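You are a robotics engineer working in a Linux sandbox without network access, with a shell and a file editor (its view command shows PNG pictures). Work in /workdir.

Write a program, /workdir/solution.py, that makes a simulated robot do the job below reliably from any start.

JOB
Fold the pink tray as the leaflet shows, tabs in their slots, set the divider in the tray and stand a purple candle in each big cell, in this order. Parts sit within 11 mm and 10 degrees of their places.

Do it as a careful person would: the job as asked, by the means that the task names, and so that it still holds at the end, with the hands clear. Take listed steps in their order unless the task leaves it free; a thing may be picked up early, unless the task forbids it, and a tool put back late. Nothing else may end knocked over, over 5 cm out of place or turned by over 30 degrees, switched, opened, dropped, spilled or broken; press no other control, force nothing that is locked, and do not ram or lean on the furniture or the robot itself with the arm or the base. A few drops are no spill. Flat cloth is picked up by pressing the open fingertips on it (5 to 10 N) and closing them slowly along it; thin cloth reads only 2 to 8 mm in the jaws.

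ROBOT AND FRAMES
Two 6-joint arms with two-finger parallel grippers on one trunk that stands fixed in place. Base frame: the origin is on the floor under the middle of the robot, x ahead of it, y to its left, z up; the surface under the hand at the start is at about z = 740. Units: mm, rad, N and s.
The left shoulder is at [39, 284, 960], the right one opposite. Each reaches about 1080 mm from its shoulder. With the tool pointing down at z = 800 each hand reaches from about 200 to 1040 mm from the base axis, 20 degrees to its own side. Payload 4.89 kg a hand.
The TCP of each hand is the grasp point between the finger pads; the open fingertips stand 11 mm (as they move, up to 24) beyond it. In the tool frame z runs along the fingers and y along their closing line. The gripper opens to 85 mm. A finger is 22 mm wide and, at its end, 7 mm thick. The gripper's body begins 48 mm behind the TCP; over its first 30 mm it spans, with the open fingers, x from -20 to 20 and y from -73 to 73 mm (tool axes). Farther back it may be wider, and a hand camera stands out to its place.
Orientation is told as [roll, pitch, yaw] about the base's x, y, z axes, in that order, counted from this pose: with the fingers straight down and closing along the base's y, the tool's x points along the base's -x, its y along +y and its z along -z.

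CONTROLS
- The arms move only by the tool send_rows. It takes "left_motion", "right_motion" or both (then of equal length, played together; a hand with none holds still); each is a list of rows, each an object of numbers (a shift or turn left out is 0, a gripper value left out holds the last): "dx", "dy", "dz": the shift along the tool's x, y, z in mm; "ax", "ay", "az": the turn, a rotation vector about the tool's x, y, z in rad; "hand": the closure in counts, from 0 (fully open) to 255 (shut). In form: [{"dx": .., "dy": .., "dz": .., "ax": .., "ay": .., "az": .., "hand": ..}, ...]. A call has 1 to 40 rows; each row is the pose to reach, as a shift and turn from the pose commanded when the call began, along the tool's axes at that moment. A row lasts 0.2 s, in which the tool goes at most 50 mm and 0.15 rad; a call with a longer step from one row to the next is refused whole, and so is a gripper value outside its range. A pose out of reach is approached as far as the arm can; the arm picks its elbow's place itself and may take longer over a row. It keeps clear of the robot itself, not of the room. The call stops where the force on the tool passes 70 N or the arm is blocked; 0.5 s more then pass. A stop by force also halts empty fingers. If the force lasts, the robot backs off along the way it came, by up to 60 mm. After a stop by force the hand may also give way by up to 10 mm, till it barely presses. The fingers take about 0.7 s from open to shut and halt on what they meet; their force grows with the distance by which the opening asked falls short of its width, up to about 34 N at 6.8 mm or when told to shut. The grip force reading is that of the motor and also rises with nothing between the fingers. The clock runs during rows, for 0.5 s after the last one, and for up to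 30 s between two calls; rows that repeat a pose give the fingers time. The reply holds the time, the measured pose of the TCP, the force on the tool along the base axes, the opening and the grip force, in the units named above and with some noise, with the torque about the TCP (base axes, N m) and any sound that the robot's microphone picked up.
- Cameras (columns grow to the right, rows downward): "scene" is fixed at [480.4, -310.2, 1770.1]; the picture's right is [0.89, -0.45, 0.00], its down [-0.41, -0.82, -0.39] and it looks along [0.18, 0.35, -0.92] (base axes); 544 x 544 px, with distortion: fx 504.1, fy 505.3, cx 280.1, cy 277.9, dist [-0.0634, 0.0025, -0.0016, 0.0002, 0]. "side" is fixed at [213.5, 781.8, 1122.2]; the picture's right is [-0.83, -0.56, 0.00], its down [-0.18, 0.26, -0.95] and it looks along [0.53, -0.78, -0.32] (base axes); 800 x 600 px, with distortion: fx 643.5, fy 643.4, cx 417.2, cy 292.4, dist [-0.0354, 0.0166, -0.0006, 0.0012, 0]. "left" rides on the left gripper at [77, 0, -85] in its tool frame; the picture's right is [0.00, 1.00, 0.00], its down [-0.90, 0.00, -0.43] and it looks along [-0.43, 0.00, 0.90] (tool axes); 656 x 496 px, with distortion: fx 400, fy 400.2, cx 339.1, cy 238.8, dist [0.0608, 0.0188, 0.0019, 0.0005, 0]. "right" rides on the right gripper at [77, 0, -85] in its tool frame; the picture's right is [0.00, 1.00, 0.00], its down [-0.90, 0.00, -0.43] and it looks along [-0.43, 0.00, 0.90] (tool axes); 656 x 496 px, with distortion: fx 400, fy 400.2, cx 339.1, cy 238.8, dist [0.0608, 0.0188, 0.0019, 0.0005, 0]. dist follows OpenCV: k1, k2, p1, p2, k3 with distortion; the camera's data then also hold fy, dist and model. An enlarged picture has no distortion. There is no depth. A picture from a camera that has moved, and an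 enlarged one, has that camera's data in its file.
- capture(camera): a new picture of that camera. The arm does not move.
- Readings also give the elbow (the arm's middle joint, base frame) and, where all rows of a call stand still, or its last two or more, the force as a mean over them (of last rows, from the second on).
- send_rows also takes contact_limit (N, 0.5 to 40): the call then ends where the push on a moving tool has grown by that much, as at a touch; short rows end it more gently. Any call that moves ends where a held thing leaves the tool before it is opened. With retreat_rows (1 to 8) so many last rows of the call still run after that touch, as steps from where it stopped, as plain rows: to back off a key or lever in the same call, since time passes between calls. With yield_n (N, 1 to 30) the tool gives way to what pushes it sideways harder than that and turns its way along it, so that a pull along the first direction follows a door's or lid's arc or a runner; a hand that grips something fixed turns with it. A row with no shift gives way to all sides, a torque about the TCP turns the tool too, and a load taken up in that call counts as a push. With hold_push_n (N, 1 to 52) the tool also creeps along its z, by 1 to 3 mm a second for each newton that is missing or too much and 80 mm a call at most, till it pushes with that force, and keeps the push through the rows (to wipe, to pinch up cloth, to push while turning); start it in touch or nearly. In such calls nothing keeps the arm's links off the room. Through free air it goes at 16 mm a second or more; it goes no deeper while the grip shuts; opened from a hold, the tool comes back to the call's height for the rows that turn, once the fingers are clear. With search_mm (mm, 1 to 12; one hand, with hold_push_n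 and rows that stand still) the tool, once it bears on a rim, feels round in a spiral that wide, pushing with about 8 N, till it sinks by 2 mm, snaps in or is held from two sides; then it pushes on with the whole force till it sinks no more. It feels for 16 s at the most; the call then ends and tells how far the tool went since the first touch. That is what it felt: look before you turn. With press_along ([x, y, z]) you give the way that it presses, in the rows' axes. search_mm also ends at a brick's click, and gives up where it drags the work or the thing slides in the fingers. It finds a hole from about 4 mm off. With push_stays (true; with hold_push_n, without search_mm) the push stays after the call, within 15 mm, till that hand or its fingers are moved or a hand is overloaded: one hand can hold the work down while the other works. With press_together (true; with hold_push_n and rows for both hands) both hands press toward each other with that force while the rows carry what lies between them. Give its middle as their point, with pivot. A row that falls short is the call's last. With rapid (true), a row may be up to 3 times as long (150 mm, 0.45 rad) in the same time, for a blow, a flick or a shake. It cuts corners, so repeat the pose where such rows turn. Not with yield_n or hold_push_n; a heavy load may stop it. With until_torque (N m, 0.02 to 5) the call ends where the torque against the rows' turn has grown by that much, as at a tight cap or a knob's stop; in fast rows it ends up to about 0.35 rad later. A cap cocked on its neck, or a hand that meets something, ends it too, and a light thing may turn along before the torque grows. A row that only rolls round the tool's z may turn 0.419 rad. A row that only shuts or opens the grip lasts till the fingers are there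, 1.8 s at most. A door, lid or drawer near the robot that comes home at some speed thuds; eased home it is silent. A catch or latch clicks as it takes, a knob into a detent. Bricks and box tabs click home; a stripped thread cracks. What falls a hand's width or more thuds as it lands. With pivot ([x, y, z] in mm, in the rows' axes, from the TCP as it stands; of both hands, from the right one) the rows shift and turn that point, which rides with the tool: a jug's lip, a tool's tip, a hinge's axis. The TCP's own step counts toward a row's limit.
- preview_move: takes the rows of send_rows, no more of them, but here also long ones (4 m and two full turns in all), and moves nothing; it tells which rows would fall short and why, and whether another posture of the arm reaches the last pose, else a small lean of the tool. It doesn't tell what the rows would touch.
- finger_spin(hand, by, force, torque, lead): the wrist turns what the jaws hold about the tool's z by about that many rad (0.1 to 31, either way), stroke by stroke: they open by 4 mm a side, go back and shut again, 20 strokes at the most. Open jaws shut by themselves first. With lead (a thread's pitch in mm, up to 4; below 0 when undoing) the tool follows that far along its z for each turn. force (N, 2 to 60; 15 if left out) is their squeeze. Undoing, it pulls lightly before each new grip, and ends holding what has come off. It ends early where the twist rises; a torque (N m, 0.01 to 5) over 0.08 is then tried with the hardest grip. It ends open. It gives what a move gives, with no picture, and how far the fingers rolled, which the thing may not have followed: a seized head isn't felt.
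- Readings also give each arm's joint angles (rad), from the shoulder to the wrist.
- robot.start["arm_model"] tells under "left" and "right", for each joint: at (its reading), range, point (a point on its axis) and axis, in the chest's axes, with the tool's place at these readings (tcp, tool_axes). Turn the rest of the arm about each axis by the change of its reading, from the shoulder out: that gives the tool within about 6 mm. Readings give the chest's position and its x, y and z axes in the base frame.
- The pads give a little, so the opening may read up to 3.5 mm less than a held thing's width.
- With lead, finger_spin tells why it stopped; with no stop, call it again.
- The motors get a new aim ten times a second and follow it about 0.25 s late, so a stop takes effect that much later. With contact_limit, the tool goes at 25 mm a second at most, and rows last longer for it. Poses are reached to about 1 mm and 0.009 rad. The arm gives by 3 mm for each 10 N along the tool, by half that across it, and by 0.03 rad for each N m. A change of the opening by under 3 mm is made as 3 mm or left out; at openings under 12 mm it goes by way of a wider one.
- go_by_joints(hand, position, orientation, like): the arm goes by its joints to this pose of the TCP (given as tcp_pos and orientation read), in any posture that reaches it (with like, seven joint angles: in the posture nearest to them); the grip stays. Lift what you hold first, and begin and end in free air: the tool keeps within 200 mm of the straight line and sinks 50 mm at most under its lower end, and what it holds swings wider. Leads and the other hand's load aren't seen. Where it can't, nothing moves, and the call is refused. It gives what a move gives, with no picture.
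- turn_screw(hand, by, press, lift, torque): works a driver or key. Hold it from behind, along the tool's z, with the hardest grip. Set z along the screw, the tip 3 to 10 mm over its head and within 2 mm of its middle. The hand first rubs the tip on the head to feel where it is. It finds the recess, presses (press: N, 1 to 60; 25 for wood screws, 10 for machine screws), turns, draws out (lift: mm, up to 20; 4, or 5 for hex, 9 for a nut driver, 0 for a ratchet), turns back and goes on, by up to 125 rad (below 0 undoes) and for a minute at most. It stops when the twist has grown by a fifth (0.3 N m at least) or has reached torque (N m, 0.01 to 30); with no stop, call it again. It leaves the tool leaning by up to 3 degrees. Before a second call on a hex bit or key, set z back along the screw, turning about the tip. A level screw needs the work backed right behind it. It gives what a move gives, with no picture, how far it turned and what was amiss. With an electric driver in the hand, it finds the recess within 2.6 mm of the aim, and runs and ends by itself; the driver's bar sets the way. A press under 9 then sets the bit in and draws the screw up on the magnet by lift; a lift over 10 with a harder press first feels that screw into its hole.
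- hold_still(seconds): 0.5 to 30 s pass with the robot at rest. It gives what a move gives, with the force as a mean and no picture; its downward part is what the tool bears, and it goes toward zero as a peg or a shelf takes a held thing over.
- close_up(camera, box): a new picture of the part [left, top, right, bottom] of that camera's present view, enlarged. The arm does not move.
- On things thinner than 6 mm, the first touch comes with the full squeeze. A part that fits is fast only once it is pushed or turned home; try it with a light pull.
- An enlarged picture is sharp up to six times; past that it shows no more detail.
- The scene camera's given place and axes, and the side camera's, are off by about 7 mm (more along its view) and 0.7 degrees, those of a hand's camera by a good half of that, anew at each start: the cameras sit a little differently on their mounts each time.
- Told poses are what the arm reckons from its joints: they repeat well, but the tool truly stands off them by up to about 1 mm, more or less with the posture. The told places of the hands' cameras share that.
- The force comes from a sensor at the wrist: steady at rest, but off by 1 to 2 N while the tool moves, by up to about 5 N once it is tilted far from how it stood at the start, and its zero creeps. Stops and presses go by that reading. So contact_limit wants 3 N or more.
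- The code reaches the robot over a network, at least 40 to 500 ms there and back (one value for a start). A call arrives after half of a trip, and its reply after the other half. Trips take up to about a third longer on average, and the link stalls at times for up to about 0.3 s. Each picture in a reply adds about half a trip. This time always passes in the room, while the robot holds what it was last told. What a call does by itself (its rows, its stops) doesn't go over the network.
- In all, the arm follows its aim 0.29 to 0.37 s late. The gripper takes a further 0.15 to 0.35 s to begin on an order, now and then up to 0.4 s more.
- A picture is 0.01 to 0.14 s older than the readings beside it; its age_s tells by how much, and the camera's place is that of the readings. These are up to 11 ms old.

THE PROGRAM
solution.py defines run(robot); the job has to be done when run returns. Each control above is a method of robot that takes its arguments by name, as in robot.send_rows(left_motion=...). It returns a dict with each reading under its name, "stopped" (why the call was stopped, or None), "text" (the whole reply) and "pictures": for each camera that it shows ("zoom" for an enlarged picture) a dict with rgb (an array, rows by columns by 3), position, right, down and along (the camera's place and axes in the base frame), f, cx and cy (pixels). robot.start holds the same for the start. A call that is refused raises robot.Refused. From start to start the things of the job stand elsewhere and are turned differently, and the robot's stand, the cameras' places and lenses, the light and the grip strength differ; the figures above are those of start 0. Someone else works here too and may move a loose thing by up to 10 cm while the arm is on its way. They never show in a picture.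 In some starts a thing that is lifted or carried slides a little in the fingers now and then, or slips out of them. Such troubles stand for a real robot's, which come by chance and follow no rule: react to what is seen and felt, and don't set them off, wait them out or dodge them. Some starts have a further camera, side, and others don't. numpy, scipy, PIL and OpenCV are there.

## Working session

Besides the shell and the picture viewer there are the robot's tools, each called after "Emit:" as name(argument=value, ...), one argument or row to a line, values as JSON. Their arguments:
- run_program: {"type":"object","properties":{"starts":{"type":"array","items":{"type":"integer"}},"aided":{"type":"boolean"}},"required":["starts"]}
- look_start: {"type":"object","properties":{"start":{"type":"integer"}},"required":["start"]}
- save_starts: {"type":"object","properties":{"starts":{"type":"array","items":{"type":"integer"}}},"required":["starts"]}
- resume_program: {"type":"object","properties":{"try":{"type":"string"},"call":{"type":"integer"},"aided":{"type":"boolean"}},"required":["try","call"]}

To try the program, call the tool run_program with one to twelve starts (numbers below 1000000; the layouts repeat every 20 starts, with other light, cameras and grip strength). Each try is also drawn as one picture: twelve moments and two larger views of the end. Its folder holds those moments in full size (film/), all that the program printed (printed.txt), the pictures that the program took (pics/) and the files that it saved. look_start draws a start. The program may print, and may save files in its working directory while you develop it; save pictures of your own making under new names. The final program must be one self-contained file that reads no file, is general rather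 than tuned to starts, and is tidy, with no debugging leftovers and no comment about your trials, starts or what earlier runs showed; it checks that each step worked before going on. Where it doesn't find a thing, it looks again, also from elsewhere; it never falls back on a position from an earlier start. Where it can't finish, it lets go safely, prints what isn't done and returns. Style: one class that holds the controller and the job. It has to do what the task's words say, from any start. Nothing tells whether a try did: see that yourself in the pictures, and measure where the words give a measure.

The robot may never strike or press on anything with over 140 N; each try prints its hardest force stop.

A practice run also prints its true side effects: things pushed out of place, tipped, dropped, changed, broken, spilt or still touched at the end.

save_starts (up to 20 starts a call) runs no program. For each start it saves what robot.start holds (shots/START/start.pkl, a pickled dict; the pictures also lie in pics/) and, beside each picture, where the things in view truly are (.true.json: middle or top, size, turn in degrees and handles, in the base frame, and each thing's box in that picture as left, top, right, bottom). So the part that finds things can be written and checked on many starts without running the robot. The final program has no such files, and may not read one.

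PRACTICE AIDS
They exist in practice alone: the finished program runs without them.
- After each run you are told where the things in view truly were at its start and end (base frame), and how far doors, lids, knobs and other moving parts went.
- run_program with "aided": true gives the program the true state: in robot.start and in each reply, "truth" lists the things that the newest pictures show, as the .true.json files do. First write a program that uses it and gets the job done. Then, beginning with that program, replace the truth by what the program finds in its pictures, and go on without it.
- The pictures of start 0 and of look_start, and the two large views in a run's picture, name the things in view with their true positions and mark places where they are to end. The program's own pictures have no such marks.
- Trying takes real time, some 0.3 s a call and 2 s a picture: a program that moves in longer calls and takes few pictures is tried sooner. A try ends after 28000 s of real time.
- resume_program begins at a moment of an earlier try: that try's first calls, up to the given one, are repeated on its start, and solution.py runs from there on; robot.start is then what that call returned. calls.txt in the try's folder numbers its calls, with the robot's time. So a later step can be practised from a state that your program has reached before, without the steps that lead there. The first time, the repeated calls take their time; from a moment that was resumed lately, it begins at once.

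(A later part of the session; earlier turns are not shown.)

```bash
cd /workdir; cat src/00_head.py src/10_geom.py src/15_move.py
```

```text
"""Folds the pink tray, sets the divider in it and stands a purple candle in each big cell.

Lengths are in mm, angles in rad, forces in N. The tray's own frame has u along its length,
v across it and z up from the table. The far end is +u, the left wall +v.
"""
import itertools
import re

import cv2
import numpy as np
from scipy import ndimage
from scipy.optimize import least_squares
from scipy.spatial.transform import Rotation

DEG = np.pi / 180
UP = np.array([0.0, 0.0, 1.0])
TABLE = 740.0

# The robot.
SIDE = {'left': 1, 'right': -1}
HAND = {1: 'left', -1: 'right'}
TOOL_DOWN = np.diag([-1.0, 1.0, -1.0])
CAMERA_ON_TOOL = np.array([77.0, 0.0, -85.0])
CAMERA_PITCH = 25.5 * DEG
WRIST_BEHIND_TCP = 242.0
WRIST_OFFSET, WRIST_LINK, ARM_LENGTH = 133.0, 100.0, 817.0
OPEN = 85.2
OPENINGS = [0.0, 21.2, 42.3, 64.4, 75.0, OPEN]
COUNTS = [255, 192, 128, 64, 31, 0]
TIP_BEYOND_TCP = [24.0, 24.3, 22.2, 18.1, 15.0, 11.1]
FINGER_HALF_WIDTH = 11.0
FINGER_THICKNESS = 7.0
# Boxes (x, y and z ranges in the tool frame) round the gripper's body, the wrist and the camera.
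HAND_BOXES = [((-20, 20), (-73, 73), (-78, -48)), ((-38, 38), (-45, 45), (-160, -78)),
              ((-55, 55), (-55, 55), (-300, -160)), ((50, 102), (-30, 30), (-115, -68))]
UPRIGHT_REACH = 890.0

# The card: hinge lines, panel lengths and the outline of an ear (along it, up the wall).
WALL_HINGE, WALL_HEIGHT = 56.0, 46.6
EAR_HINGE = 83.3
EAR = [(0, 1.5), (51.6, 1.5), (51.6, 29), (27.7, 42.5), (0, 44.5)]
END_HINGE, END_HEIGHT, END_TOP, END_INNER = 86.0, 46.7, 5.0, 44.6
# Where each fold's angle stands in the card's state [x, y, yaw, angles ...].
WALL_AT = {1: 3, -1: 4}
EAR_AT = {(1, 1): 5, (1, -1): 6, (-1, 1): 7, (-1, -1): 8}
END_AT = {1: 9, -1: 10}
ROLL_AT = {1: 11, -1: 12}

# The way (u and z of the inner fingertip's back, opening, tilt in degrees) that rolls an end wall up and
# over, catches it from outside with the other finger, and turns its inner wall down between the two.
ROLL_OVER = [(179, 4, 0, 0), (165, 12, 0, 0), (150, 20, 0, 0), (136, 26, 0, 0), (124.5, 39, 0, 0), (113, 48, 0, 0),
             (100, 53.5, 0, 0), (86, 55, 0, 0), (72, 54, 0, 0)]
CATCH = [(70, 54, 15, 0), (69, 54, 25, 0), (68, 54, 35, 0), (68, 53.5, 45, 0), (68, 53, 55, 0), (68, 53, 55, 11), (68, 53, 55, 22),
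         (68, 53, 47, 22), (67, 53, 39, 22), (66, 52, 32, 22), (60, 52, 28, 22), (54, 51, 31, 22)]
TURN_DOWN = [(51, 38, 31, 10), (50, 26, 31, 0), (49, 6, 32, 0)]
CLOSE_IN = [(56, 6, 25, 0), (62, 6, 19, 0), (66, 6, 15.5, 0), (70, 6, 12, 0)]
# Places (u, v) beside the flat card that fingers and cameras need while they fold it.
ELBOW_ROOM = [(u, v) for u, v in ((0, 150), (25, 140), (140, 110), (205, 25)) for u in (u, -u) for v in (v, -v)] + [(235, 0)]

# The finished tray, the divider and the board.
FLOOR, RIM = 2.0, 49.0
CELLS = (53.5, 0.0, -53.5)
DIVIDER_HALF = np.array([77.0, 52.3, 8.5])
STRIP_AT, STRIP_HALF = 25.6, 1.5
BOARD_HEIGHT = 13.0

# A candle, from its middle: the outline as (height, radius), its foot and the blossom's yellow heart.
CANDLE = [(-14.0, 18.7), (13.0, 19.5), (17.0, 17.5)]
CANDLE_WIDTH, CANDLE_FOOT, CANDLE_HEART = 39.0, 15.0, 17.0
# The tool may be this far off a candle's axis and still stand it in its cell.
NEARLY_ALONG = 12 * DEG

# The map of the table, and the wood's colour as (ln R/G, ln B/G).
CELL = 2.0
MAP_X, MAP_Y = np.arange(300, 1040, CELL), np.arange(-620, 760, CELL)
WOOD = np.array([0.30, -0.35])


class TrayJob:
    """The controller of both arms, their cameras and the steps of the job."""

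    def __init__(self, robot):
        self.robot = robot
        self.state = robot.start
        self.aim = {hand: self.pose(hand) for hand in SIDE}
        self.mount = {hand: np.zeros(6) for hand in SIDE}
        self.base = {hand: np.add(self.state['chest position'], self.state['arm_model'][hand]['point'][0]) for hand in SIDE}
        self.clicks = 0
        self.carrier = None
        self.card = np.zeros(13)
        self.slack = np.zeros(13)
        self.divider = None
        self.divider_offset = None
        self.candles = []
        self.room = None
        self.relief = None
        self.table_edge = None

    # ------------------------------------------------------------------ geometry

    @staticmethod
    def turn(vector):
        return Rotation.from_rotvec(vector).as_matrix()

    @staticmethod
    def toward(heading):
        return np.array([np.cos(heading), np.sin(heading), 0.0])

    @staticmethod
    def wrap(angle, period=2 * np.pi):
        return (angle + period / 2) % period - period / 2

    @staticmethod
    def tip_length(opening):
        return np.interp(opening, OPENINGS, TIP_BEYOND_TCP)

    def gripper_boxes(self, opening):
        """Corners of boxes, in the tool frame, that enclose the fingers and their links."""
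        tip, gap = self.tip_length(opening), opening / 2
        boxes = []
        for side in (1, -1):
            boxes.append([(x, side * y, z) for x in (-12, 12) for y in (gap - 1, gap + 9) for z in (tip - 40, tip + 1)])
            boxes.append([(x, side * y, z) for x in (-19, 19) for y, z in (
                (gap - 1, tip - 34), (gap + 14, tip - 30), (min(gap + 42, 73), -45), (0, -48))])
        return np.array(boxes, float)

    def card_faces(self, card):
        """The panels of the card in the given state."""
        faces = [[(u, v, 1) for u, v in ((-END_HINGE, -WALL_HINGE), (END_HINGE, -WALL_HINGE),
                                         (END_HINGE, WALL_HINGE), (-END_HINGE, WALL_HINGE))]]
        for side in (1, -1):
            c, s = np.cos(card[WALL_AT[side]]), np.sin(card[WALL_AT[side]])
            panels = [[(-EAR_HINGE, 0, 0), (EAR_HINGE, 0, 0), (EAR_HINGE, WALL_HEIGHT, 0), (-EAR_HINGE, WALL_HEIGHT, 0)]]
            for end in (1, -1):
                fold = card[EAR_AT[side, end]]
                panels.append([(end * (EAR_HINGE + a * np.cos(fold)), up, a * np.sin(fold)) for a, up in EAR])
            faces += [[(u, side * (WALL_HINGE + up * c + (1 - inward) * s), 1 + up * s + inward * c) for u, up, inward in panel]
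                      for panel in panels]
        for end in (1, -1):
            u, z, angle = END_HINGE + np.sin(card[END_AT[end]]), 1.0, card[END_AT[end]]
            for length, near, far in ((END_HEIGHT, 56, 56), (END_TOP, 55, 54), (END_INNER, 53.5, 50.5)):
                u2, z2 = u + length * np.cos(angle), z + length * np.sin(angle)
                faces.append([(end * u, -near, z), (end * u, near, z), (end * u2, far, z2), (end * u2, -far, z2)])
                u, z, angle = u2, z2, angle + card[ROLL_AT[end]]
        axes, origin = self.turn(card[2] * UP), np.array([card[0], card[1], TABLE])
        return [origin + np.array(face) @ axes.T for face in faces]

    # The pose of a loose thing is [x, y, z, yaw, tilt about x, tilt about y].

    def axes_of(self, thing):
        return self.turn([thing[4], thing[5], 0]) @ self.turn(thing[3] * UP)

    def as_pose(self, middle, axes):
        tilt = self.tilt_onto(axes[:, 2])
        along = self.turn(-tilt) @ axes[:, 0]
        return np.r_[middle, np.arctan2(along[1], along[0]), tilt[:2]]

    @staticmethod
    def tilt_onto(axis):
        """The rotation vector that takes the upright onto the axis."""
        tilt = np.cross(UP, axis)
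        return tilt * np.arccos(np.clip(axis[2], -1, 1)) / max(np.linalg.norm(tilt), 1e-9)

    def candle_faces(self, candle):
        around = np.linspace(0, 2 * np.pi, 20, endpoint=False)
        rings = [candle[:3] + np.c_[radius * np.cos(around), radius * np.sin(around), np.full(20, height)] @ self.axes_of(candle).T
                 for height, radius in CANDLE]
        return [rings[0], rings[-1]] + [np.array([a[k - 1], a[k], b[k], b[k - 1]])
                                        for a, b in zip(rings, rings[1:]) for k in range(20)]

    def divider_faces(self, divider):
        """The eight sides, then the four top edges, of the divider's strips."""
        sides, tops = [], []
        for way, at in itertools.product((0, 1), (STRIP_AT, -STRIP_AT)):
            half, top, order = DIVIDER_HALF[way], DIVIDER_HALF[2], [way, 1 - way, 2]
            for b in (at - STRIP_HALF, at + STRIP_HALF):
                sides.append(np.array([(-half, b, -top), (half, b, -top), (half, b, top), (-half, b, top)])[:, order])
            tops.append(np.array([(a * half, at + b * STRIP_HALF, top)
                                  for a, b in ((-1, -1), (1, -1), (1, 1), (-1, 1))])[:, order])
        return divider[:3] + np.array(sides + tops) @ self.axes_of(divider).T

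    # ------------------------------------------------------------------ motion
    # A waypoint is (TCP position, tool axes, opening or None, mm per row on the way there).

    def pose(self, hand):
        axes = Rotation.from_euler('xyz', self.state[hand + '_orientation']).as_matrix() @ TOOL_DOWN
        return np.array(self.state[hand + '_tcp_pos'], float), axes

    def opening(self, hand):
        return self.state[hand + '_grip_width']

    def force(self, hand):
        return np.array(self.state[hand + '_contact_force'], float)

    def attitude(self, heading, lean=0.0):
        """Tool axes with the camera on the side `heading` and the wrist leaning toward that side."""
        return self.turn(lean * np.cross(UP, self.toward(heading))) @ self.turn((heading + np.pi) * UP) @ TOOL_DOWN

    def bearing(self, hand, position):
        arm = position - self.base[hand]
        return np.arctan2(arm[1], arm[0])

    def arm_heading(self, hand, wrist):
        """Where the arm's plane points with the wrist at that place. The camera cannot turn to that side."""
        radius = max(np.linalg.norm((wrist - self.base[hand])[:2]), WRIST_OFFSET)
        return self.bearing(hand, wrist) + SIDE[hand] * np.arcsin(WRIST_OFFSET / radius)

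    def lean_and_heading(self, hand, position, axes):
        """A pose's lean as a rotation vector, and its heading counted on from the arm's."""
        lean = self.tilt_onto(-axes[:, 2])
        camera_side = self.turn(-lean) @ axes[:, 0]
        dead = self.arm_heading(hand, position - WRIST_BEHIND_TCP * axes[:, 2])
        return lean, dead + (np.arctan2(camera_side[1], camera_side[0]) - dead) % (2 * np.pi)

    def in_reach(self, hand, position, axes):
        """Whether the arm's length and the wrist's turn allow the pose."""
        wrist = position - WRIST_BEHIND_TCP * axes[:, 2]
        across = self.toward(self.arm_heading(hand, wrist) + np.pi / 2)
        link = np.cross(axes[:, 2], across)
        link /= np.linalg.norm(link)
        arm = wrist - WRIST_LINK * link - self.base[hand]
        return np.linalg.norm(arm - across * (arm @ across)) < ARM_LENGTH - 10 and axes[:, 0] @ link < np.cos(12 * DEG)

    def interpolate(self, hand, waypoints, stride=1):
        """One (position, axes, opening) for each row on the way through the waypoints."""
        position, axes = self.aim[hand]
        poses = []
        for target, target_axes, opening, pace in waypoints:
            lean, heading = self.lean_and_heading(hand, position, axes)
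            target_lean, target_heading = self.lean_and_heading(hand, target, target_axes)
            roll = target_heading - heading
            if abs(self.wrap(roll)) < 10 * DEG:
                roll = self.wrap(roll)
            count = int(max(np.linalg.norm(target - position) / pace,
                            (abs(roll) + np.linalg.norm(target_lean - lean)) / 0.14) / stride) + 1
            for t in np.arange(1, count + 1) / count:
                poses.append((position + t * (target - position),
                              self.turn(lean + t * (target_lean - lean)) @ self.attitude(heading + t * roll), opening))
            position, axes = target, target_axes
        return poses

    def rows(self, hand, poses):
        origin, frame = self.aim[hand]
        rows, last = [], np.zeros(3)
        for position, axes, opening in poses:
            turn = Rotation.from_matrix(frame.T @ axes).as_rotvec()
            last = turn * (1 - 2 * np.pi / np.linalg.norm(turn)) if np.linalg.norm(turn - last) > np.pi else turn
            values = np.r_[(position - origin) @ frame, last]
            rows.append(dict(zip(('dx', 'dy', 'dz', 'ax', 'ay', 'az'), map(float, values))))
            if opening is not None:
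                rows[-1]['hand'] = float(np.interp(opening, OPENINGS, COUNTS))
        return rows

    def move(self, paths, **options):
        """Takes each hand through its waypoints. Returns why the robot ended early, or None."""
        poses = {hand: self.interpolate(hand, waypoints) for hand, waypoints in paths.items()}
        length, done = max(map(len, poses.values())), 0
        while done < length:
            part = {hand: [path[min(k, len(path) - 1)] for k in range(done, min(done + 40, length))]
                    for hand, path in poses.items()}
            self.state = self.robot.send_rows(**{hand + '_motion': self.rows(hand, part[hand]) for hand in part}, **options)
            self.clicks += self.state['text'].count('click')
            reason = self.state['stopped'] or ('a pose was out of reach' if 'out of reach' in self.state['text'] else None)
            if not reason:
                self.aim.update({hand: part[hand][-1][:2] for hand in part})
                done += 40
                continue
            meant, self.aim = self.aim, {hand: self.pose(hand) for hand in SIDE}
            row = re.search(r'row (\d+).*left the tool', reason)
            if self.carrier and 'left the tool' in reason:
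                self.carrier = None
                raise RuntimeError('it slipped out of the fingers')
            if options or not row:
                return reason
            # Card that springs off the fingers stops both arms; the other's press and the rest of the way go on.
            for hand in SIDE:
                if hand in poses:
                    later = poses[hand][min(done + max(int(row[1]) - 1, 1), len(poses[hand]) - 1):]
                    poses[hand] = self.interpolate(hand, [later[0] + (8,)]) + later[1:]
                else:
                    self.go(hand, meant[hand] + (None, 3), rest=1)
            length, done = max(map(len, poses.values())), 0
        return None

    def go(self, hand, *waypoints, rest=0):
        """Like move, for one hand, where ending early is a fault. Rests for some rows at the end."""
        self.go_both({hand: list(waypoints) + [waypoints[-1]] * rest})

    def go_both(self, paths):
        reason = self.move(paths)
        if reason:
            raise RuntimeError(reason)

    def can_reach(self, hand, *waypoints):
        poses = self.interpolate(hand, [(position, axes, None, 40) for position, axes, _, _ in waypoints], stride=5)
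        return 'fall short' not in self.robot.preview_move(**{hand + '_motion': self.rows(hand, poses)})['text']

    def rise(self, hand, height, opening=None, pace=25):
        """Takes the hand straight up till its fingertips are that high over the table."""
        position, axes = self.aim[hand]
        missing = TABLE + height - position[2] - self.tip_length(0) * axes[2, 2]
        if missing > 1:
            self.move({hand: [(position + missing * UP, axes, opening, pace)]})

    def viewpoint(self, target, heading, distance, slant=CAMERA_PITCH, opening=OPEN):
        """The waypoint from which the hand's camera looks at the target, that far from straight down."""
        axes = self.attitude(heading, slant - CAMERA_PITCH)
        eye = target + distance * (np.sin(slant) * self.toward(heading) + np.cos(slant) * UP)
        return eye - axes @ CAMERA_ON_TOOL, axes, opening, 45

    def look(self, hand, waypoint):
        self.go(hand, waypoint, rest=1)
        return self.capture(hand)

    def look_around(self, hand, target, distance, ahead=0.0):
        """Three pictures of the target: from both sides, as far round as the arm reaches, and from the front."""
        behind = self.bearing(hand, target) + np.pi
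        for swing, slant in ((85 * DEG, CAMERA_PITCH), (55 * DEG, 35 * DEG), (35 * DEG, 45 * DEG)):
            headings = behind + SIDE[hand] * swing * np.array([-1, 0, 1])
            posts = [self.viewpoint(target - ahead * self.toward(heading), heading, distance, slant) for heading in headings]
            if self.can_reach(hand, *posts):
                return [self.look(hand, post) for post in posts]
        raise RuntimeError('it is out of reach')

    def park(self, hand, busy_y):
        """Takes the hand out of the way of the other one, which will work at busy_y."""
        side = SIDE[hand]
        self.rise(hand, 120)
        y = side * np.clip(side * busy_y + 380, 300, 660)
        self.go(hand, (np.array([430, y, TABLE + 280]), self.attitude(np.pi), OPEN, 45))

    def on_card(self, u, v, z=0.0):
        return np.r_[self.card[:2], TABLE] + self.turn(self.card[2] * UP) @ [u, v, z]

    def tip_at(self, u, v, z, heading, opening=0.0, lean=0.0, pace=40):
        """The waypoint that has the point between the fingertips at (u, v, z) of the tray."""
        axes = self.attitude(self.card[2] + heading, lean)
        return self.on_card(u, v, z) - self.tip_length(opening) * axes[:, 2], axes, opening, pace
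```

```bash
cd /workdir; cat src/20_see.py src/30_prepare.py
```

```text
    # ------------------------------------------------------------------ pictures

    def capture(self, camera):
        return self.prepare(camera, self.robot.capture(camera=camera)['pictures'][camera])

    def prepare(self, camera, picture):
        """A picture with its colour classes; the hand's own fingers are left out."""
        view = {key: picture[key] for key in ('f', 'fy', 'cx', 'cy', 'dist')}
        view.update(camera=camera, position=np.array(picture['position'], float),
                    axes=np.array([picture['right'], picture['down'], picture['along']], float).T)
        rgb = cv2.GaussianBlur(picture['rgb'].astype(np.float32), (0, 0), 0.8) + 2
        tint = np.log(rgb[..., [0, 2]] / rgb[..., [1]]) - WOOD.astype(np.float32)
        hidden = np.uint8(rgb.max(axis=2) < 30)
        position, axes = self.pose(camera)
        for box in self.gripper_boxes(self.opening(camera)):
            cv2.fillConvexPoly(hidden, cv2.convexHull(np.int32(self.project(view, position + box @ axes.T))), 1)
        seen = cv2.dilate(hidden, np.ones((7, 7))) == 0
        woody = seen & (np.abs(tint).max(axis=2) < 0.17)
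        if woody.mean() > 0.05:
            tint -= np.median(tint[woody], axis=0)
        red, blue = tint[..., 0], tint[..., 1]
        view['wood'] = seen & (np.abs(red) < 0.16) & (np.abs(blue) < 0.2)
        view['pink'] = seen & (np.abs(red - 0.2) < 0.3) & (np.abs(blue - 0.39) < 0.16)
        view['yellow'] = seen & (blue < -0.3) & (red < 0.15)
        view['not wood'] = np.where(seen, np.clip((blue - 0.04) / 0.3, 0, 1), np.nan).astype(np.float32)
        foreign = cv2.morphologyEx(np.uint8((red < -0.14) & (blue > 0.15) | (blue > 0.6)), cv2.MORPH_OPEN, np.ones((5, 5)))
        view['card'] = np.where(foreign, np.nan, view['not wood'])
        view['not pink'] = np.where(seen & (blue < 0.6), np.clip((0.46 - red - blue) / 0.32, 0, 1), np.nan).astype(np.float32)
        view['purple'] = np.where(seen, np.clip((blue - 0.48) / 0.22, 0, 1) * (red > -0.2), np.nan).astype(np.float32)
        return view

    def eye(self, view, mount=None):
        """The camera's place and axes, corrected for how it sits on its mount."""
        mount = self.mount[view['camera']] if mount is None else mount
        return view['position'] + view['axes'] @ mount[:3], view['axes'] @ self.turn(mount[3:])

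    def project(self, view, points, mount=None):
        position, axes = self.eye(view, mount)
        local = (points - position) @ axes
        depth = np.maximum(local[..., 2], 1.0)
        x, y = np.clip(local[..., 0] / depth, -1.4, 1.4), np.clip(local[..., 1] / depth, -1.4, 1.4)
        k1, k2, p1, p2, k3 = view['dist']
        r2 = x * x + y * y
        gain = 1 + r2 * (k1 + r2 * (k2 + r2 * k3))
        return np.stack([view['cx'] + view['f'] * (x * gain + 2 * p1 * x * y + p2 * (r2 + 2 * x * x)),
                         view['cy'] + view['fy'] * (y * gain + 2 * p2 * x * y + p1 * (r2 + 2 * y * y))], axis=-1)

    @staticmethod
    def sample(image, pixels):
        """The image at the given pixels, NaN outside it."""
        values = ndimage.map_coordinates(np.asarray(image, np.float32), [pixels[..., 1].ravel(), pixels[..., 0].ravel()],
                                         order=1, cval=np.nan)
        return values.reshape(pixels.shape[:-1])

    def from_above(self, view, image, height):
        """The image laid onto the map, at a height over the table."""
        x, y = np.meshgrid(MAP_X, MAP_Y, indexing='ij')
        return self.sample(image, self.project(view, np.dstack([x, y, np.full_like(x, TABLE + height)])))

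    def paint(self, view, faces, cover=()):
        """The pixels that the faces fill, less those of the covering faces."""
        mask = np.zeros(view['wood'].shape, np.uint8)
        for value, group in ((255, faces), (0, cover)):
            for face in group:
                cv2.fillPoly(mask, [np.int32(np.round(16 * self.project(view, face)))], value, shift=4)
        return mask.astype(np.float32) / 255

    def step_along(self, image, pixels, normals, reach):
        """How far along each normal the image steps from high to low: NaN where it doesn't, inf where hidden."""
        offsets = np.arange(-reach - 3, reach + 3.1, 0.5)
        profile = self.sample(image, pixels[:, None] + offsets[None, :, None] * normals[:, None])
        windows = np.lib.stride_tricks.sliding_window_view(profile, 13, axis=1)
        kernel = np.array([1, 2, 3, 4, 4, 3, 0, -3, -4, -4, -3, -2, -1]) / 17
        step, offsets = windows @ kernel, offsets[6:-6]
        hidden = np.isnan(step[:, len(offsets) // 2])
        step = np.nan_to_num(step)
        best = np.clip(np.argmax(step * (1 - 0.3 * np.abs(offsets) / (reach + 6)), axis=1), 1, len(offsets) - 2)
        before, peak, after = (step[np.arange(len(step)), best + k] for k in (-1, 0, 1))
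        found = offsets[best] + np.clip(0.25 * (before - after) / np.minimum(before - 2 * peak + after, -1e-6), -1, 1)
        return np.where(peak > 0.3, found, np.where(hidden, np.inf, np.nan))

    def fit(self, views, shape, image, start, spread, reaches=(14, 7, 3, 3), covering=0, calibrate=False):
        """Fits a shape's outline to the edges in the pictures.

        shape(values) gives its faces, of which the last `covering` only hide the others. Values with
        a spread are free; with `calibrate`, the last six are the camera's mount. Returns the values
        and the share of the outline that lies on an edge.
        """
        start, spread = np.array(start, float), np.array(spread, float)
        values, free, share = start.copy(), spread > 0, 0.0
        faces = shape(start)
        drawn = len(faces) - covering
        first, blend = 0, []
        for face in faces[:drawn]:
            for i in range(len(face)):
                j = (i + 1) % len(face)
                count = int(np.linalg.norm(face[j] - face[i]) / 4) + 1
                blend += [(first + i, first + j, (k + 0.5) / count) for k in range(count)]
            first += len(face)
        a, b, t = (np.array(column) for column in zip(*blend))

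        def outline(values):
            corners = np.concatenate(shape(values))
            return corners[a] + (corners[b] - corners[a]) * t[:, None]

        def misfit(steps):
            trial = start.copy()
            trial[free] += steps * spread[free]
            points, mount = outline(trial), trial[-6:] if calibrate else None
            gaps = [((self.project(view, points[index], mount) - target) * normal).sum(axis=1)
                    for view, index, target, normal in matches]
            return np.concatenate(gaps + [steps])

        for reach in reaches:
            matches, visible = [], 0
            faces, points = shape(values), outline(values)
            for view in views:
                mask = cv2.GaussianBlur(self.paint(view, faces[:drawn], faces[drawn:]), (0, 0), 1.2)
                pixels = self.project(view, points)
                slope = np.stack([self.sample(mask, pixels - d) - self.sample(mask, pixels + d) for d in np.eye(2)], axis=1)
                strength = np.linalg.norm(slope, axis=1)
                index = np.flatnonzero((strength > 0.42) & (np.abs(self.sample(mask, pixels) - 0.55) < 0.3))
                normal = slope[index] / strength[index, None]
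                offset = self.step_along(view[image], pixels[index], normal, reach)
                found = np.isfinite(offset)
                visible += np.sum(~np.isinf(offset))
                matches.append((view, index[found], pixels[index[found]] + offset[found, None] * normal[found], normal[found]))
            if sum(len(match[1]) for match in matches) < 12:
                return values, 0.0
            result = least_squares(misfit, ((values - start)[free] / spread[free]), loss='cauchy',
                                   f_scale=max(0.7, reach / 4), max_nfev=12)
            values[free] = start[free] + result.x * spread[free]
            if calibrate:
                self.mount[views[0]['camera']] = values[-6:].copy()
            share = np.sum(np.abs(result.fun[:-free.sum()]) < reach / 2) / (visible + 10)
        return values, share

    def best_match(self, evidence, template, yaws):
        """Where on the map, and at which yaw, the template matches the evidence best."""
        best = (-np.inf, None)
        for yaw in yaws:
            score = cv2.filter2D(np.float32(evidence), -1, np.float32(template(yaw)), borderType=cv2.BORDER_CONSTANT)
            i, j = np.unravel_index(np.argmax(score), score.shape)
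            if score[i, j] > best[0]:
                best = (score[i, j], np.array([MAP_X[i], MAP_Y[j], yaw]))
        return best[1]

    @staticmethod
    def stencil(polygons, half):
        """Polygons about the origin, drawn on a square piece of the map."""
        image = np.zeros((2 * half + 1, 2 * half + 1), np.uint8)
        for polygon in polygons:
            cv2.fillPoly(image, [np.int32(np.round(16 * (polygon[:, 1::-1] / CELL + half)))], 1, shift=4)
        return image

    # ------------------------------------------------------------------ finding the things

    def search_card(self, views):
        """The card's rough place anywhere on the map, folded as far as it is known to be."""
        flat = not self.card[3:].any()
        views = views if flat else views[:1]
        evidence = sum(np.nan_to_num(self.from_above(view, 1.0 * view['pink'] - view['wood'], 1)) for view in views)
        eye = self.eye(views[0])[0]

        def template(yaw):
            faces = self.card_faces(np.r_[self.card[:2], yaw, self.card[3:]])
            shadows = [eye + (face - eye) * (eye[2] - TABLE - 1) / (eye[2] - face[:, 2:]) for face in faces]
            inside = self.stencil([shadow[:, :2] - self.card[:2] for shadow in shadows], 115)
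            return 2.0 * inside - cv2.dilate(inside, np.ones((15, 15)))

        yaws = np.arange(-90, 90, 5) * DEG if flat else self.card[2] + np.arange(-60, 61, 5) * DEG
        return self.best_match(np.clip(evidence, -1, 1), template, yaws)

    def search_divider(self, view):
        """The divider's rough place and yaw in one picture, from the thin lines that its strips make."""
        image = self.from_above(view, view['not wood'], BOARD_HEIGHT + 2 * DIVIDER_HALF[2])
        known = cv2.erode(np.uint8(np.isfinite(image)), np.ones((7, 7)))
        image = np.nan_to_num(image)
        tops = cv2.morphologyEx(image, cv2.MORPH_BLACKHAT, np.ones((5, 5)))
        sides = cv2.morphologyEx(image, cv2.MORPH_TOPHAT, np.ones((7, 7)))

        def template(yaw):
            lines = np.float32(self.stencil(self.divider_faces(np.array([0, 0, 0, yaw, 0, 0]))[8:], 55))
            return cv2.GaussianBlur(lines, (0, 0), 1.2) - cv2.GaussianBlur(lines, (0, 0), 6)

        return self.best_match(known * np.clip(tops + 0.5 * sides, 0, 0.5), template, np.arange(-90, 90, 3) * DEG)

    def find_divider(self, views):
        """The divider's pose and how well it agrees with the pictures."""
        fits = []
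        for view in views:
            x, y, yaw = self.search_divider(view)
            eye = self.eye(view)[0]
            seen = np.array([x, y, TABLE + BOARD_HEIGHT + 2 * DIVIDER_HALF[2]])
            for sunk in (0, BOARD_HEIGHT / 2, BOARD_HEIGHT):
                top = seen + (seen - eye) * sunk / (eye[2] - seen[2])
                fits.append(self.fit_divider(views, np.r_[top - DIVIDER_HALF[2] * UP, yaw, 0, 0]))
        return max(fits, key=lambda fit: fit[1])

    def fit_divider(self, views, guess, spread=(10, 10, 4, 0.1, 0.1, 0.1), reaches=(8, 5, 3, 3)):
        return self.fit(views, self.divider_faces, 'not wood', guess, spread, reaches, covering=4)

    def fit_card(self, views):
        """Refines the card's pose and the angles of its bent folds. Returns how well it fits."""
        reaches = (14, 7, 3, 3) if self.mount[views[0]['camera']].any() else (14, 10, 8)
        self.card, share = self.fit(views, self.card_faces, 'card', self.card, np.r_[15, 15, 0.1, self.slack[3:]], reaches)
        return share

    def find_card(self, views):
        self.card[:3] = self.search_card(views)
        return self.fit_card(views)

    def track_card(self, views):
        """Follows the card from where it was last, and searches for it if it isn't there."""
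        before = self.card.copy()
        share = self.fit_card(views)
        if share < 0.7:
            nearby, self.card = self.card, before
            other = self.find_card(views)
            if other > share:
                return other
            self.card = nearby
        return share

    def read_folds(self, views, joints, choices):
        """Sets the joints to those of the choices that explain the pictures best; the first wins a tie."""
        scores = []
        for angles in choices:
            self.card[joints] = np.array(angles) * DEG
            scores.append(sum(np.sum(self.paint(view, self.card_faces(self.card)) * (1.0 * view['pink'] - view['wood']))
                              for view in views))
        scores[0] += 150
        self.card[joints] = np.array(choices[np.argmax(scores)]) * DEG
        self.slack[joints] = (5 if np.argmax(scores) == 0 else 10) * DEG * self.card[joints].any()

    def search_candles(self, views):
        """The rough middles of the candles: the places that the pictures agree to be purple."""
        height = BOARD_HEIGHT + CANDLE_FOOT - 2
        layers = np.array([self.from_above(view, view['purple'], height) for view in views])
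        purple = np.uint8(np.nansum(layers, axis=0) > 0.45 * np.isfinite(layers).sum(axis=0))
        depth = CELL * ndimage.distance_transform_edt(cv2.morphologyEx(purple, cv2.MORPH_CLOSE, np.ones((5, 5))))
        depth, middles = cv2.GaussianBlur(depth, (0, 0), 1.5) * (self.relief < RIM + 10), []
        while depth.max() > 7:
            i, j = np.unravel_index(np.argmax(depth), depth.shape)
            middles.append(np.array([MAP_X[i], MAP_Y[j], TABLE + height]))
            cv2.circle(depth, (int(j), int(i)), int(33 / CELL), 0, -1)
        return middles

    def heart_seen(self, view, middle):
        """The pixel of the yellow heart of the candle at that place, or None."""
        pixels = np.argwhere(view['yellow'])[:, ::-1]
        size = view['f'] * 24 / np.linalg.norm(middle - self.eye(view)[0])
        pixels = pixels[np.linalg.norm(pixels - self.project(view, middle), axis=1) < size]
        return pixels.mean(axis=0) if len(pixels) > 0.004 * size ** 2 else None

    def heart_doubt(self, views, candle):
        """How much the yellow in the pictures speaks against that pose, from 0 to 1."""
        axis, doubts = self.axes_of(candle)[:, 2], []
        for view in views:
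            sight = self.eye(view)[0] - candle[:3]
            facing, pixel = axis @ sight / np.linalg.norm(sight), self.heart_seen(view, candle[:3])
            if pixel is None:
                doubts.append(facing / 0.35)
            else:
                off = np.linalg.norm(self.project(view, candle[:3] + CANDLE_HEART * axis) - pixel) * np.linalg.norm(sight) / view['f']
                doubts.append(max(off / 12, -facing / 0.2))
        return np.mean(np.clip(doubts, 0, 1))

    def fit_candle(self, views, guess, spread=(6, 6, 6, 0, 0.3, 0.3), reaches=(12, 6, 3, 3)):
        candle, share = self.fit(views, self.candle_faces, 'purple', guess, spread, reaches)
        return candle, share - self.heart_doubt(views, candle)

    def find_candle(self, views, middle):
        """The pose of the candle near that place, standing, leaning or lying, and how well it fits."""
        middle = self.fit_candle(views, np.r_[middle, 0, 0, 0], (10, 10, 10, 0, 0, 0), (25, 15))[0][:3]
        tilts = [(0, 0)] + list(itertools.product((30, 60, 90, 125, 165), range(0, 360, 20)))
        guesses = [np.r_[middle, 0, tilt * DEG * self.toward((heading + 90) * DEG)[:2]] for tilt, heading in tilts]

        def mismatch(guess):
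            masks = [(self.paint(view, self.candle_faces(guess)), np.nan_to_num(view['purple'], nan=0.5)) for view in views]
            return self.heart_doubt(views, guess) - 4 * np.mean([np.sum(mask * purple) / mask.sum() for mask, purple in masks])

        return max((self.fit_candle(views, guess) for guess in sorted(guesses, key=mismatch)[:5]), key=lambda fit: fit[1])

    # ------------------------------------------------------------------ getting ready

    def survey(self, widely=False):
        """Looks the table over: finds the card, the divider and the candles, and maps the free room."""
        views = []

        def post(hand, near, apart):
            return np.array([near, 50 + SIDE[hand] * apart, TABLE + 370]), self.attitude(np.pi), OPEN, 45

        for hand in SIDE:
            self.rise(hand, 120)
        inner = min(SIDE, key=lambda hand: SIDE[hand] * (self.aim[hand][0][1] - 50))
        self.go(inner, post(inner, 470, 210))
        for near, apart in ((470, 210), (630, 210), (550, 370)):
            self.go_both({hand: [post(hand, near, apart)] * 2 for hand in SIDE})
            views += [self.capture(hand) for hand in SIDE]
            if len(views) > (4 if widely else 2) and any(self.track_card(views[first::2]) > 0.4 for first in (0, 1)):
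                break
        else:
            raise RuntimeError('the card was not found')
        if self.divider_offset is None:
            self.divider = max((self.find_divider(views[first::2]) for first in (0, 1)), key=lambda fit: fit[1])[0]
        self.map_table(views)
        self.candles = self.search_candles(views)
        return views

    def map_table(self, views):
        """Maps how far each place is from anything but the card, and how high things stand."""
        free = cv2.medianBlur(np.uint8(np.any([self.from_above(view, view['wood'], 0) > 0.5 for view in views], axis=0)), 5)
        self.table_edge = MAP_X[ndimage.percentile_filter(np.where(free.any(axis=0), free.argmax(axis=0), len(MAP_X) - 1), 20, 200)]
        on_table = np.any([np.isfinite(self.from_above(view, view['not wood'], 0)) for view in views], axis=0) & free.any(axis=0)
        free[MAP_X[:, None] < self.table_edge + 12] = 1
        tray = self.footprint(self.card_faces(self.card))
        divider = self.footprint(self.divider_faces(self.divider)[8:]) * (self.divider_offset is None)
        free |= cv2.dilate(tray, np.ones((21, 21) if self.card[3:].any() else (11, 11)))
        free &= 1 - divider
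        self.room = CELL * (ndimage.distance_transform_edt(free) - ndimage.distance_transform_edt(1 - free))

        # Of the large things, the board lies within the wood; the leaflet slopes up from its far border.
        large = cv2.morphologyEx(1 - free, cv2.MORPH_OPEN, cv2.getStructuringElement(cv2.MORPH_ELLIPSE, (29, 29)))
        beyond = ~ndimage.binary_fill_holes(1 - large) & on_table & (MAP_X[:, None] > 760)
        slope = np.minimum(2.5 * CELL * np.cumsum(beyond, axis=0), 280)
        walls = cv2.dilate(tray, np.ones((3, 3))) - cv2.erode(tray, np.ones((7, 7)))
        self.relief = np.max([cv2.dilate(np.maximum((BOARD_HEIGHT + 1) * large, slope), np.ones((9, 9))), RIM * walls,
                              (FLOOR + 2 * DIVIDER_HALF[2] * (self.divider_offset is not None)) * tray], axis=0)

    @staticmethod
    def footprint(faces):
        image = np.zeros((len(MAP_X), len(MAP_Y)), np.uint8)
        for face in faces:
            cv2.fillPoly(image, [np.int32((face[:, 1::-1] - [MAP_Y[0], MAP_X[0]]) / CELL)], 1)
        return image

    @staticmethod
    def on_map(layer, points):
        i = np.clip((points[..., 0] - MAP_X[0]) / CELL, 0, len(MAP_X) - 1).astype(int)
        j = np.clip((points[..., 1] - MAP_Y[0]) / CELL, 0, len(MAP_Y) - 1).astype(int)
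        return layer[i, j]

    def inside_edge(self, points):
        return points[..., 0] - np.interp(points[..., 1], MAP_Y, self.table_edge)

    def room_around(self, poses, outline):
        """The least room round an outline, for each of the poses [x, y, yaw]."""
        c, s = np.cos(poses[..., 2:]), np.sin(poses[..., 2:])
        u, v = np.transpose(outline)
        points = np.stack([poses[..., :1] + c * u - s * v, poses[..., 1:2] + s * u + c * v], axis=-1)
        return self.on_map(self.room, points).min(axis=-1)

    @staticmethod
    def card_outline():
        corners = np.array([(0, 103), (111, 100), (135, 85), (135, 56), (183, 51), (183, 0)], float)
        quarter = np.concatenate([np.linspace(a, b, 4, endpoint=False) for a, b in zip(corners, corners[1:])] + [corners[-1:]])
        return np.concatenate([quarter * signs for signs in itertools.product((1, -1), repeat=2)])

    def folding_fault(self, poses):
        """By how much the poses miss a place for folding, with room round it and the near end overhanging."""
        room = self.room_around(poses, np.r_[self.card_outline(), ELBOW_ROOM])
        return np.maximum(8 - room, np.abs(self.inside_edge(poses) - 128) - 23)

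    def work_place(self):
        """The pose for folding: lengthwise ahead, with room round it, as near the middle as may be."""
        poses = np.stack(np.meshgrid(np.arange(530, 700, 5.0), np.arange(0, 420, 5.0), 0.0), axis=-1).reshape(-1, 3)
        cost = 20 * np.maximum(self.folding_fault(poses) + 10, 0) + np.abs(poses[:, 1] - 60) + 0.6 * np.abs(poses[:, 0] - 590)
        return poses[np.argmin(cost)]

    def plan_slide(self, goal):
        """Poses along which the card slides to the goal without touching anything."""
        yaw = self.wrap(self.card[2], np.pi)
        starts = [np.r_[self.card[:2], angle] for angle in (yaw, yaw - np.copysign(np.pi, yaw)) if abs(angle) < 125 * DEG]
        best, t = (np.inf, None), np.linspace(0, 1, 9)[1:, None]
        for start in starts:
            grid = np.meshgrid(np.arange(520, 740, 15.0), np.arange(0, 520, 20.0), np.linspace(0, start[2], 5))
            via = np.r_[[(start + goal) / 2], np.stack(grid, axis=-1).reshape(-1, 3)][:, None]
            paths = np.concatenate([start + t * (via - start), via + t * (goal - via)], axis=1)
            length = sum(np.linalg.norm(leg * [1, 1, 110], axis=-1)[:, 0] for leg in (via - start, goal - via))
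            lack = np.maximum(np.maximum(12 - self.room_around(paths, self.card_outline()), 70 - self.inside_edge(paths)), 0)
            cost = length + 3 * lack.sum(axis=1)
            if cost.min() < best[0]:
                best = (cost.min(), np.r_[[start], paths[np.argmin(cost)]])
        return best[1]

    def slide_card(self, path):
        """Presses on the card with both open fingertips and slides it along the first part of the path."""
        travelled = np.r_[0, np.cumsum(np.linalg.norm(np.diff(path, axis=0) * [1, 1, 110], axis=1))]
        u, heading = (110, np.pi) if not self.card[3:].any() else (0, np.pi / 2)
        self.card[:3] = path[0]
        self.go('left', self.tip_at(u, 0, 110, heading, 70), self.tip_at(u, 0, 70, heading, 70))
        if self.move({'left': [self.tip_at(u, 0, 8, heading, 70, pace=10)]}, contact_limit=8):
            return self.rise('left', 110)
        waypoints = [self.tip_at(u, 0, -3, heading, 70, pace=3)] * 2
        for distance in np.linspace(0, min(travelled[-1], 170), 9)[1:]:
            self.card[:3] = [np.interp(distance, travelled, column) for column in path.T]
            waypoints.append(self.tip_at(u, 0, -3, heading, 70, pace=9))
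        self.move({'left': waypoints + waypoints[-1:]})
        self.rise('left', 110)

    def lay_out_card(self):
        """Slides the card to the work place, looking anew before each stroke."""
        goal = self.work_place()
        self.park('right', min(goal[1], self.card[1]) - 100)
        for _ in range(10):
            view = self.look('left', self.viewpoint(self.on_card(0, 0) + [40, 0, 0], np.pi, 430))
            if self.track_card([view]) < 0.4:
                raise RuntimeError('the card was lost from sight')
            if not self.card[3:].any():
                self.card[2] = self.wrap(self.card[2], np.pi)
            if np.linalg.norm(self.card[:2] - goal[:2]) < 10 and abs(self.card[2]) < 3 * DEG:
                return
            self.slide_card(self.plan_slide(goal))

    def watch_post(self, side):
        """Where the hand on that side looks at the tray from, between the folds."""
        return self.viewpoint(self.on_card(0, -side * 25), self.card[2] + side * np.pi / 2, 380, 45 * DEG)

    def calibrate(self, hand):
        """Finds how the hand's camera sits on its mount, from pictures of the flat card from all round."""
        side = SIDE[hand]
        self.park(HAND[-side], self.card[1] - side * 80)
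        for _ in range(3):
            views = self.look_around(hand, self.on_card(0, 0), 280, ahead=25) + [self.look(hand, self.watch_post(side))]
            spread = np.r_[20, 20, 0.1, np.zeros(10), [4] * 3, [0.5 * DEG] * 3]
            values, share = self.fit(views, lambda values: self.card_faces(values[:13]), 'card',
                                     np.r_[self.card, np.zeros(6)], spread, (20, 10, 5, 3, 3), calibrate=True)
            if share > 0.7:
                self.card = values[:13]
                return
            self.mount[hand] = np.zeros(6)
            self.track_card(views[-1:])
        raise RuntimeError(f'the {hand} camera could not be calibrated')
```

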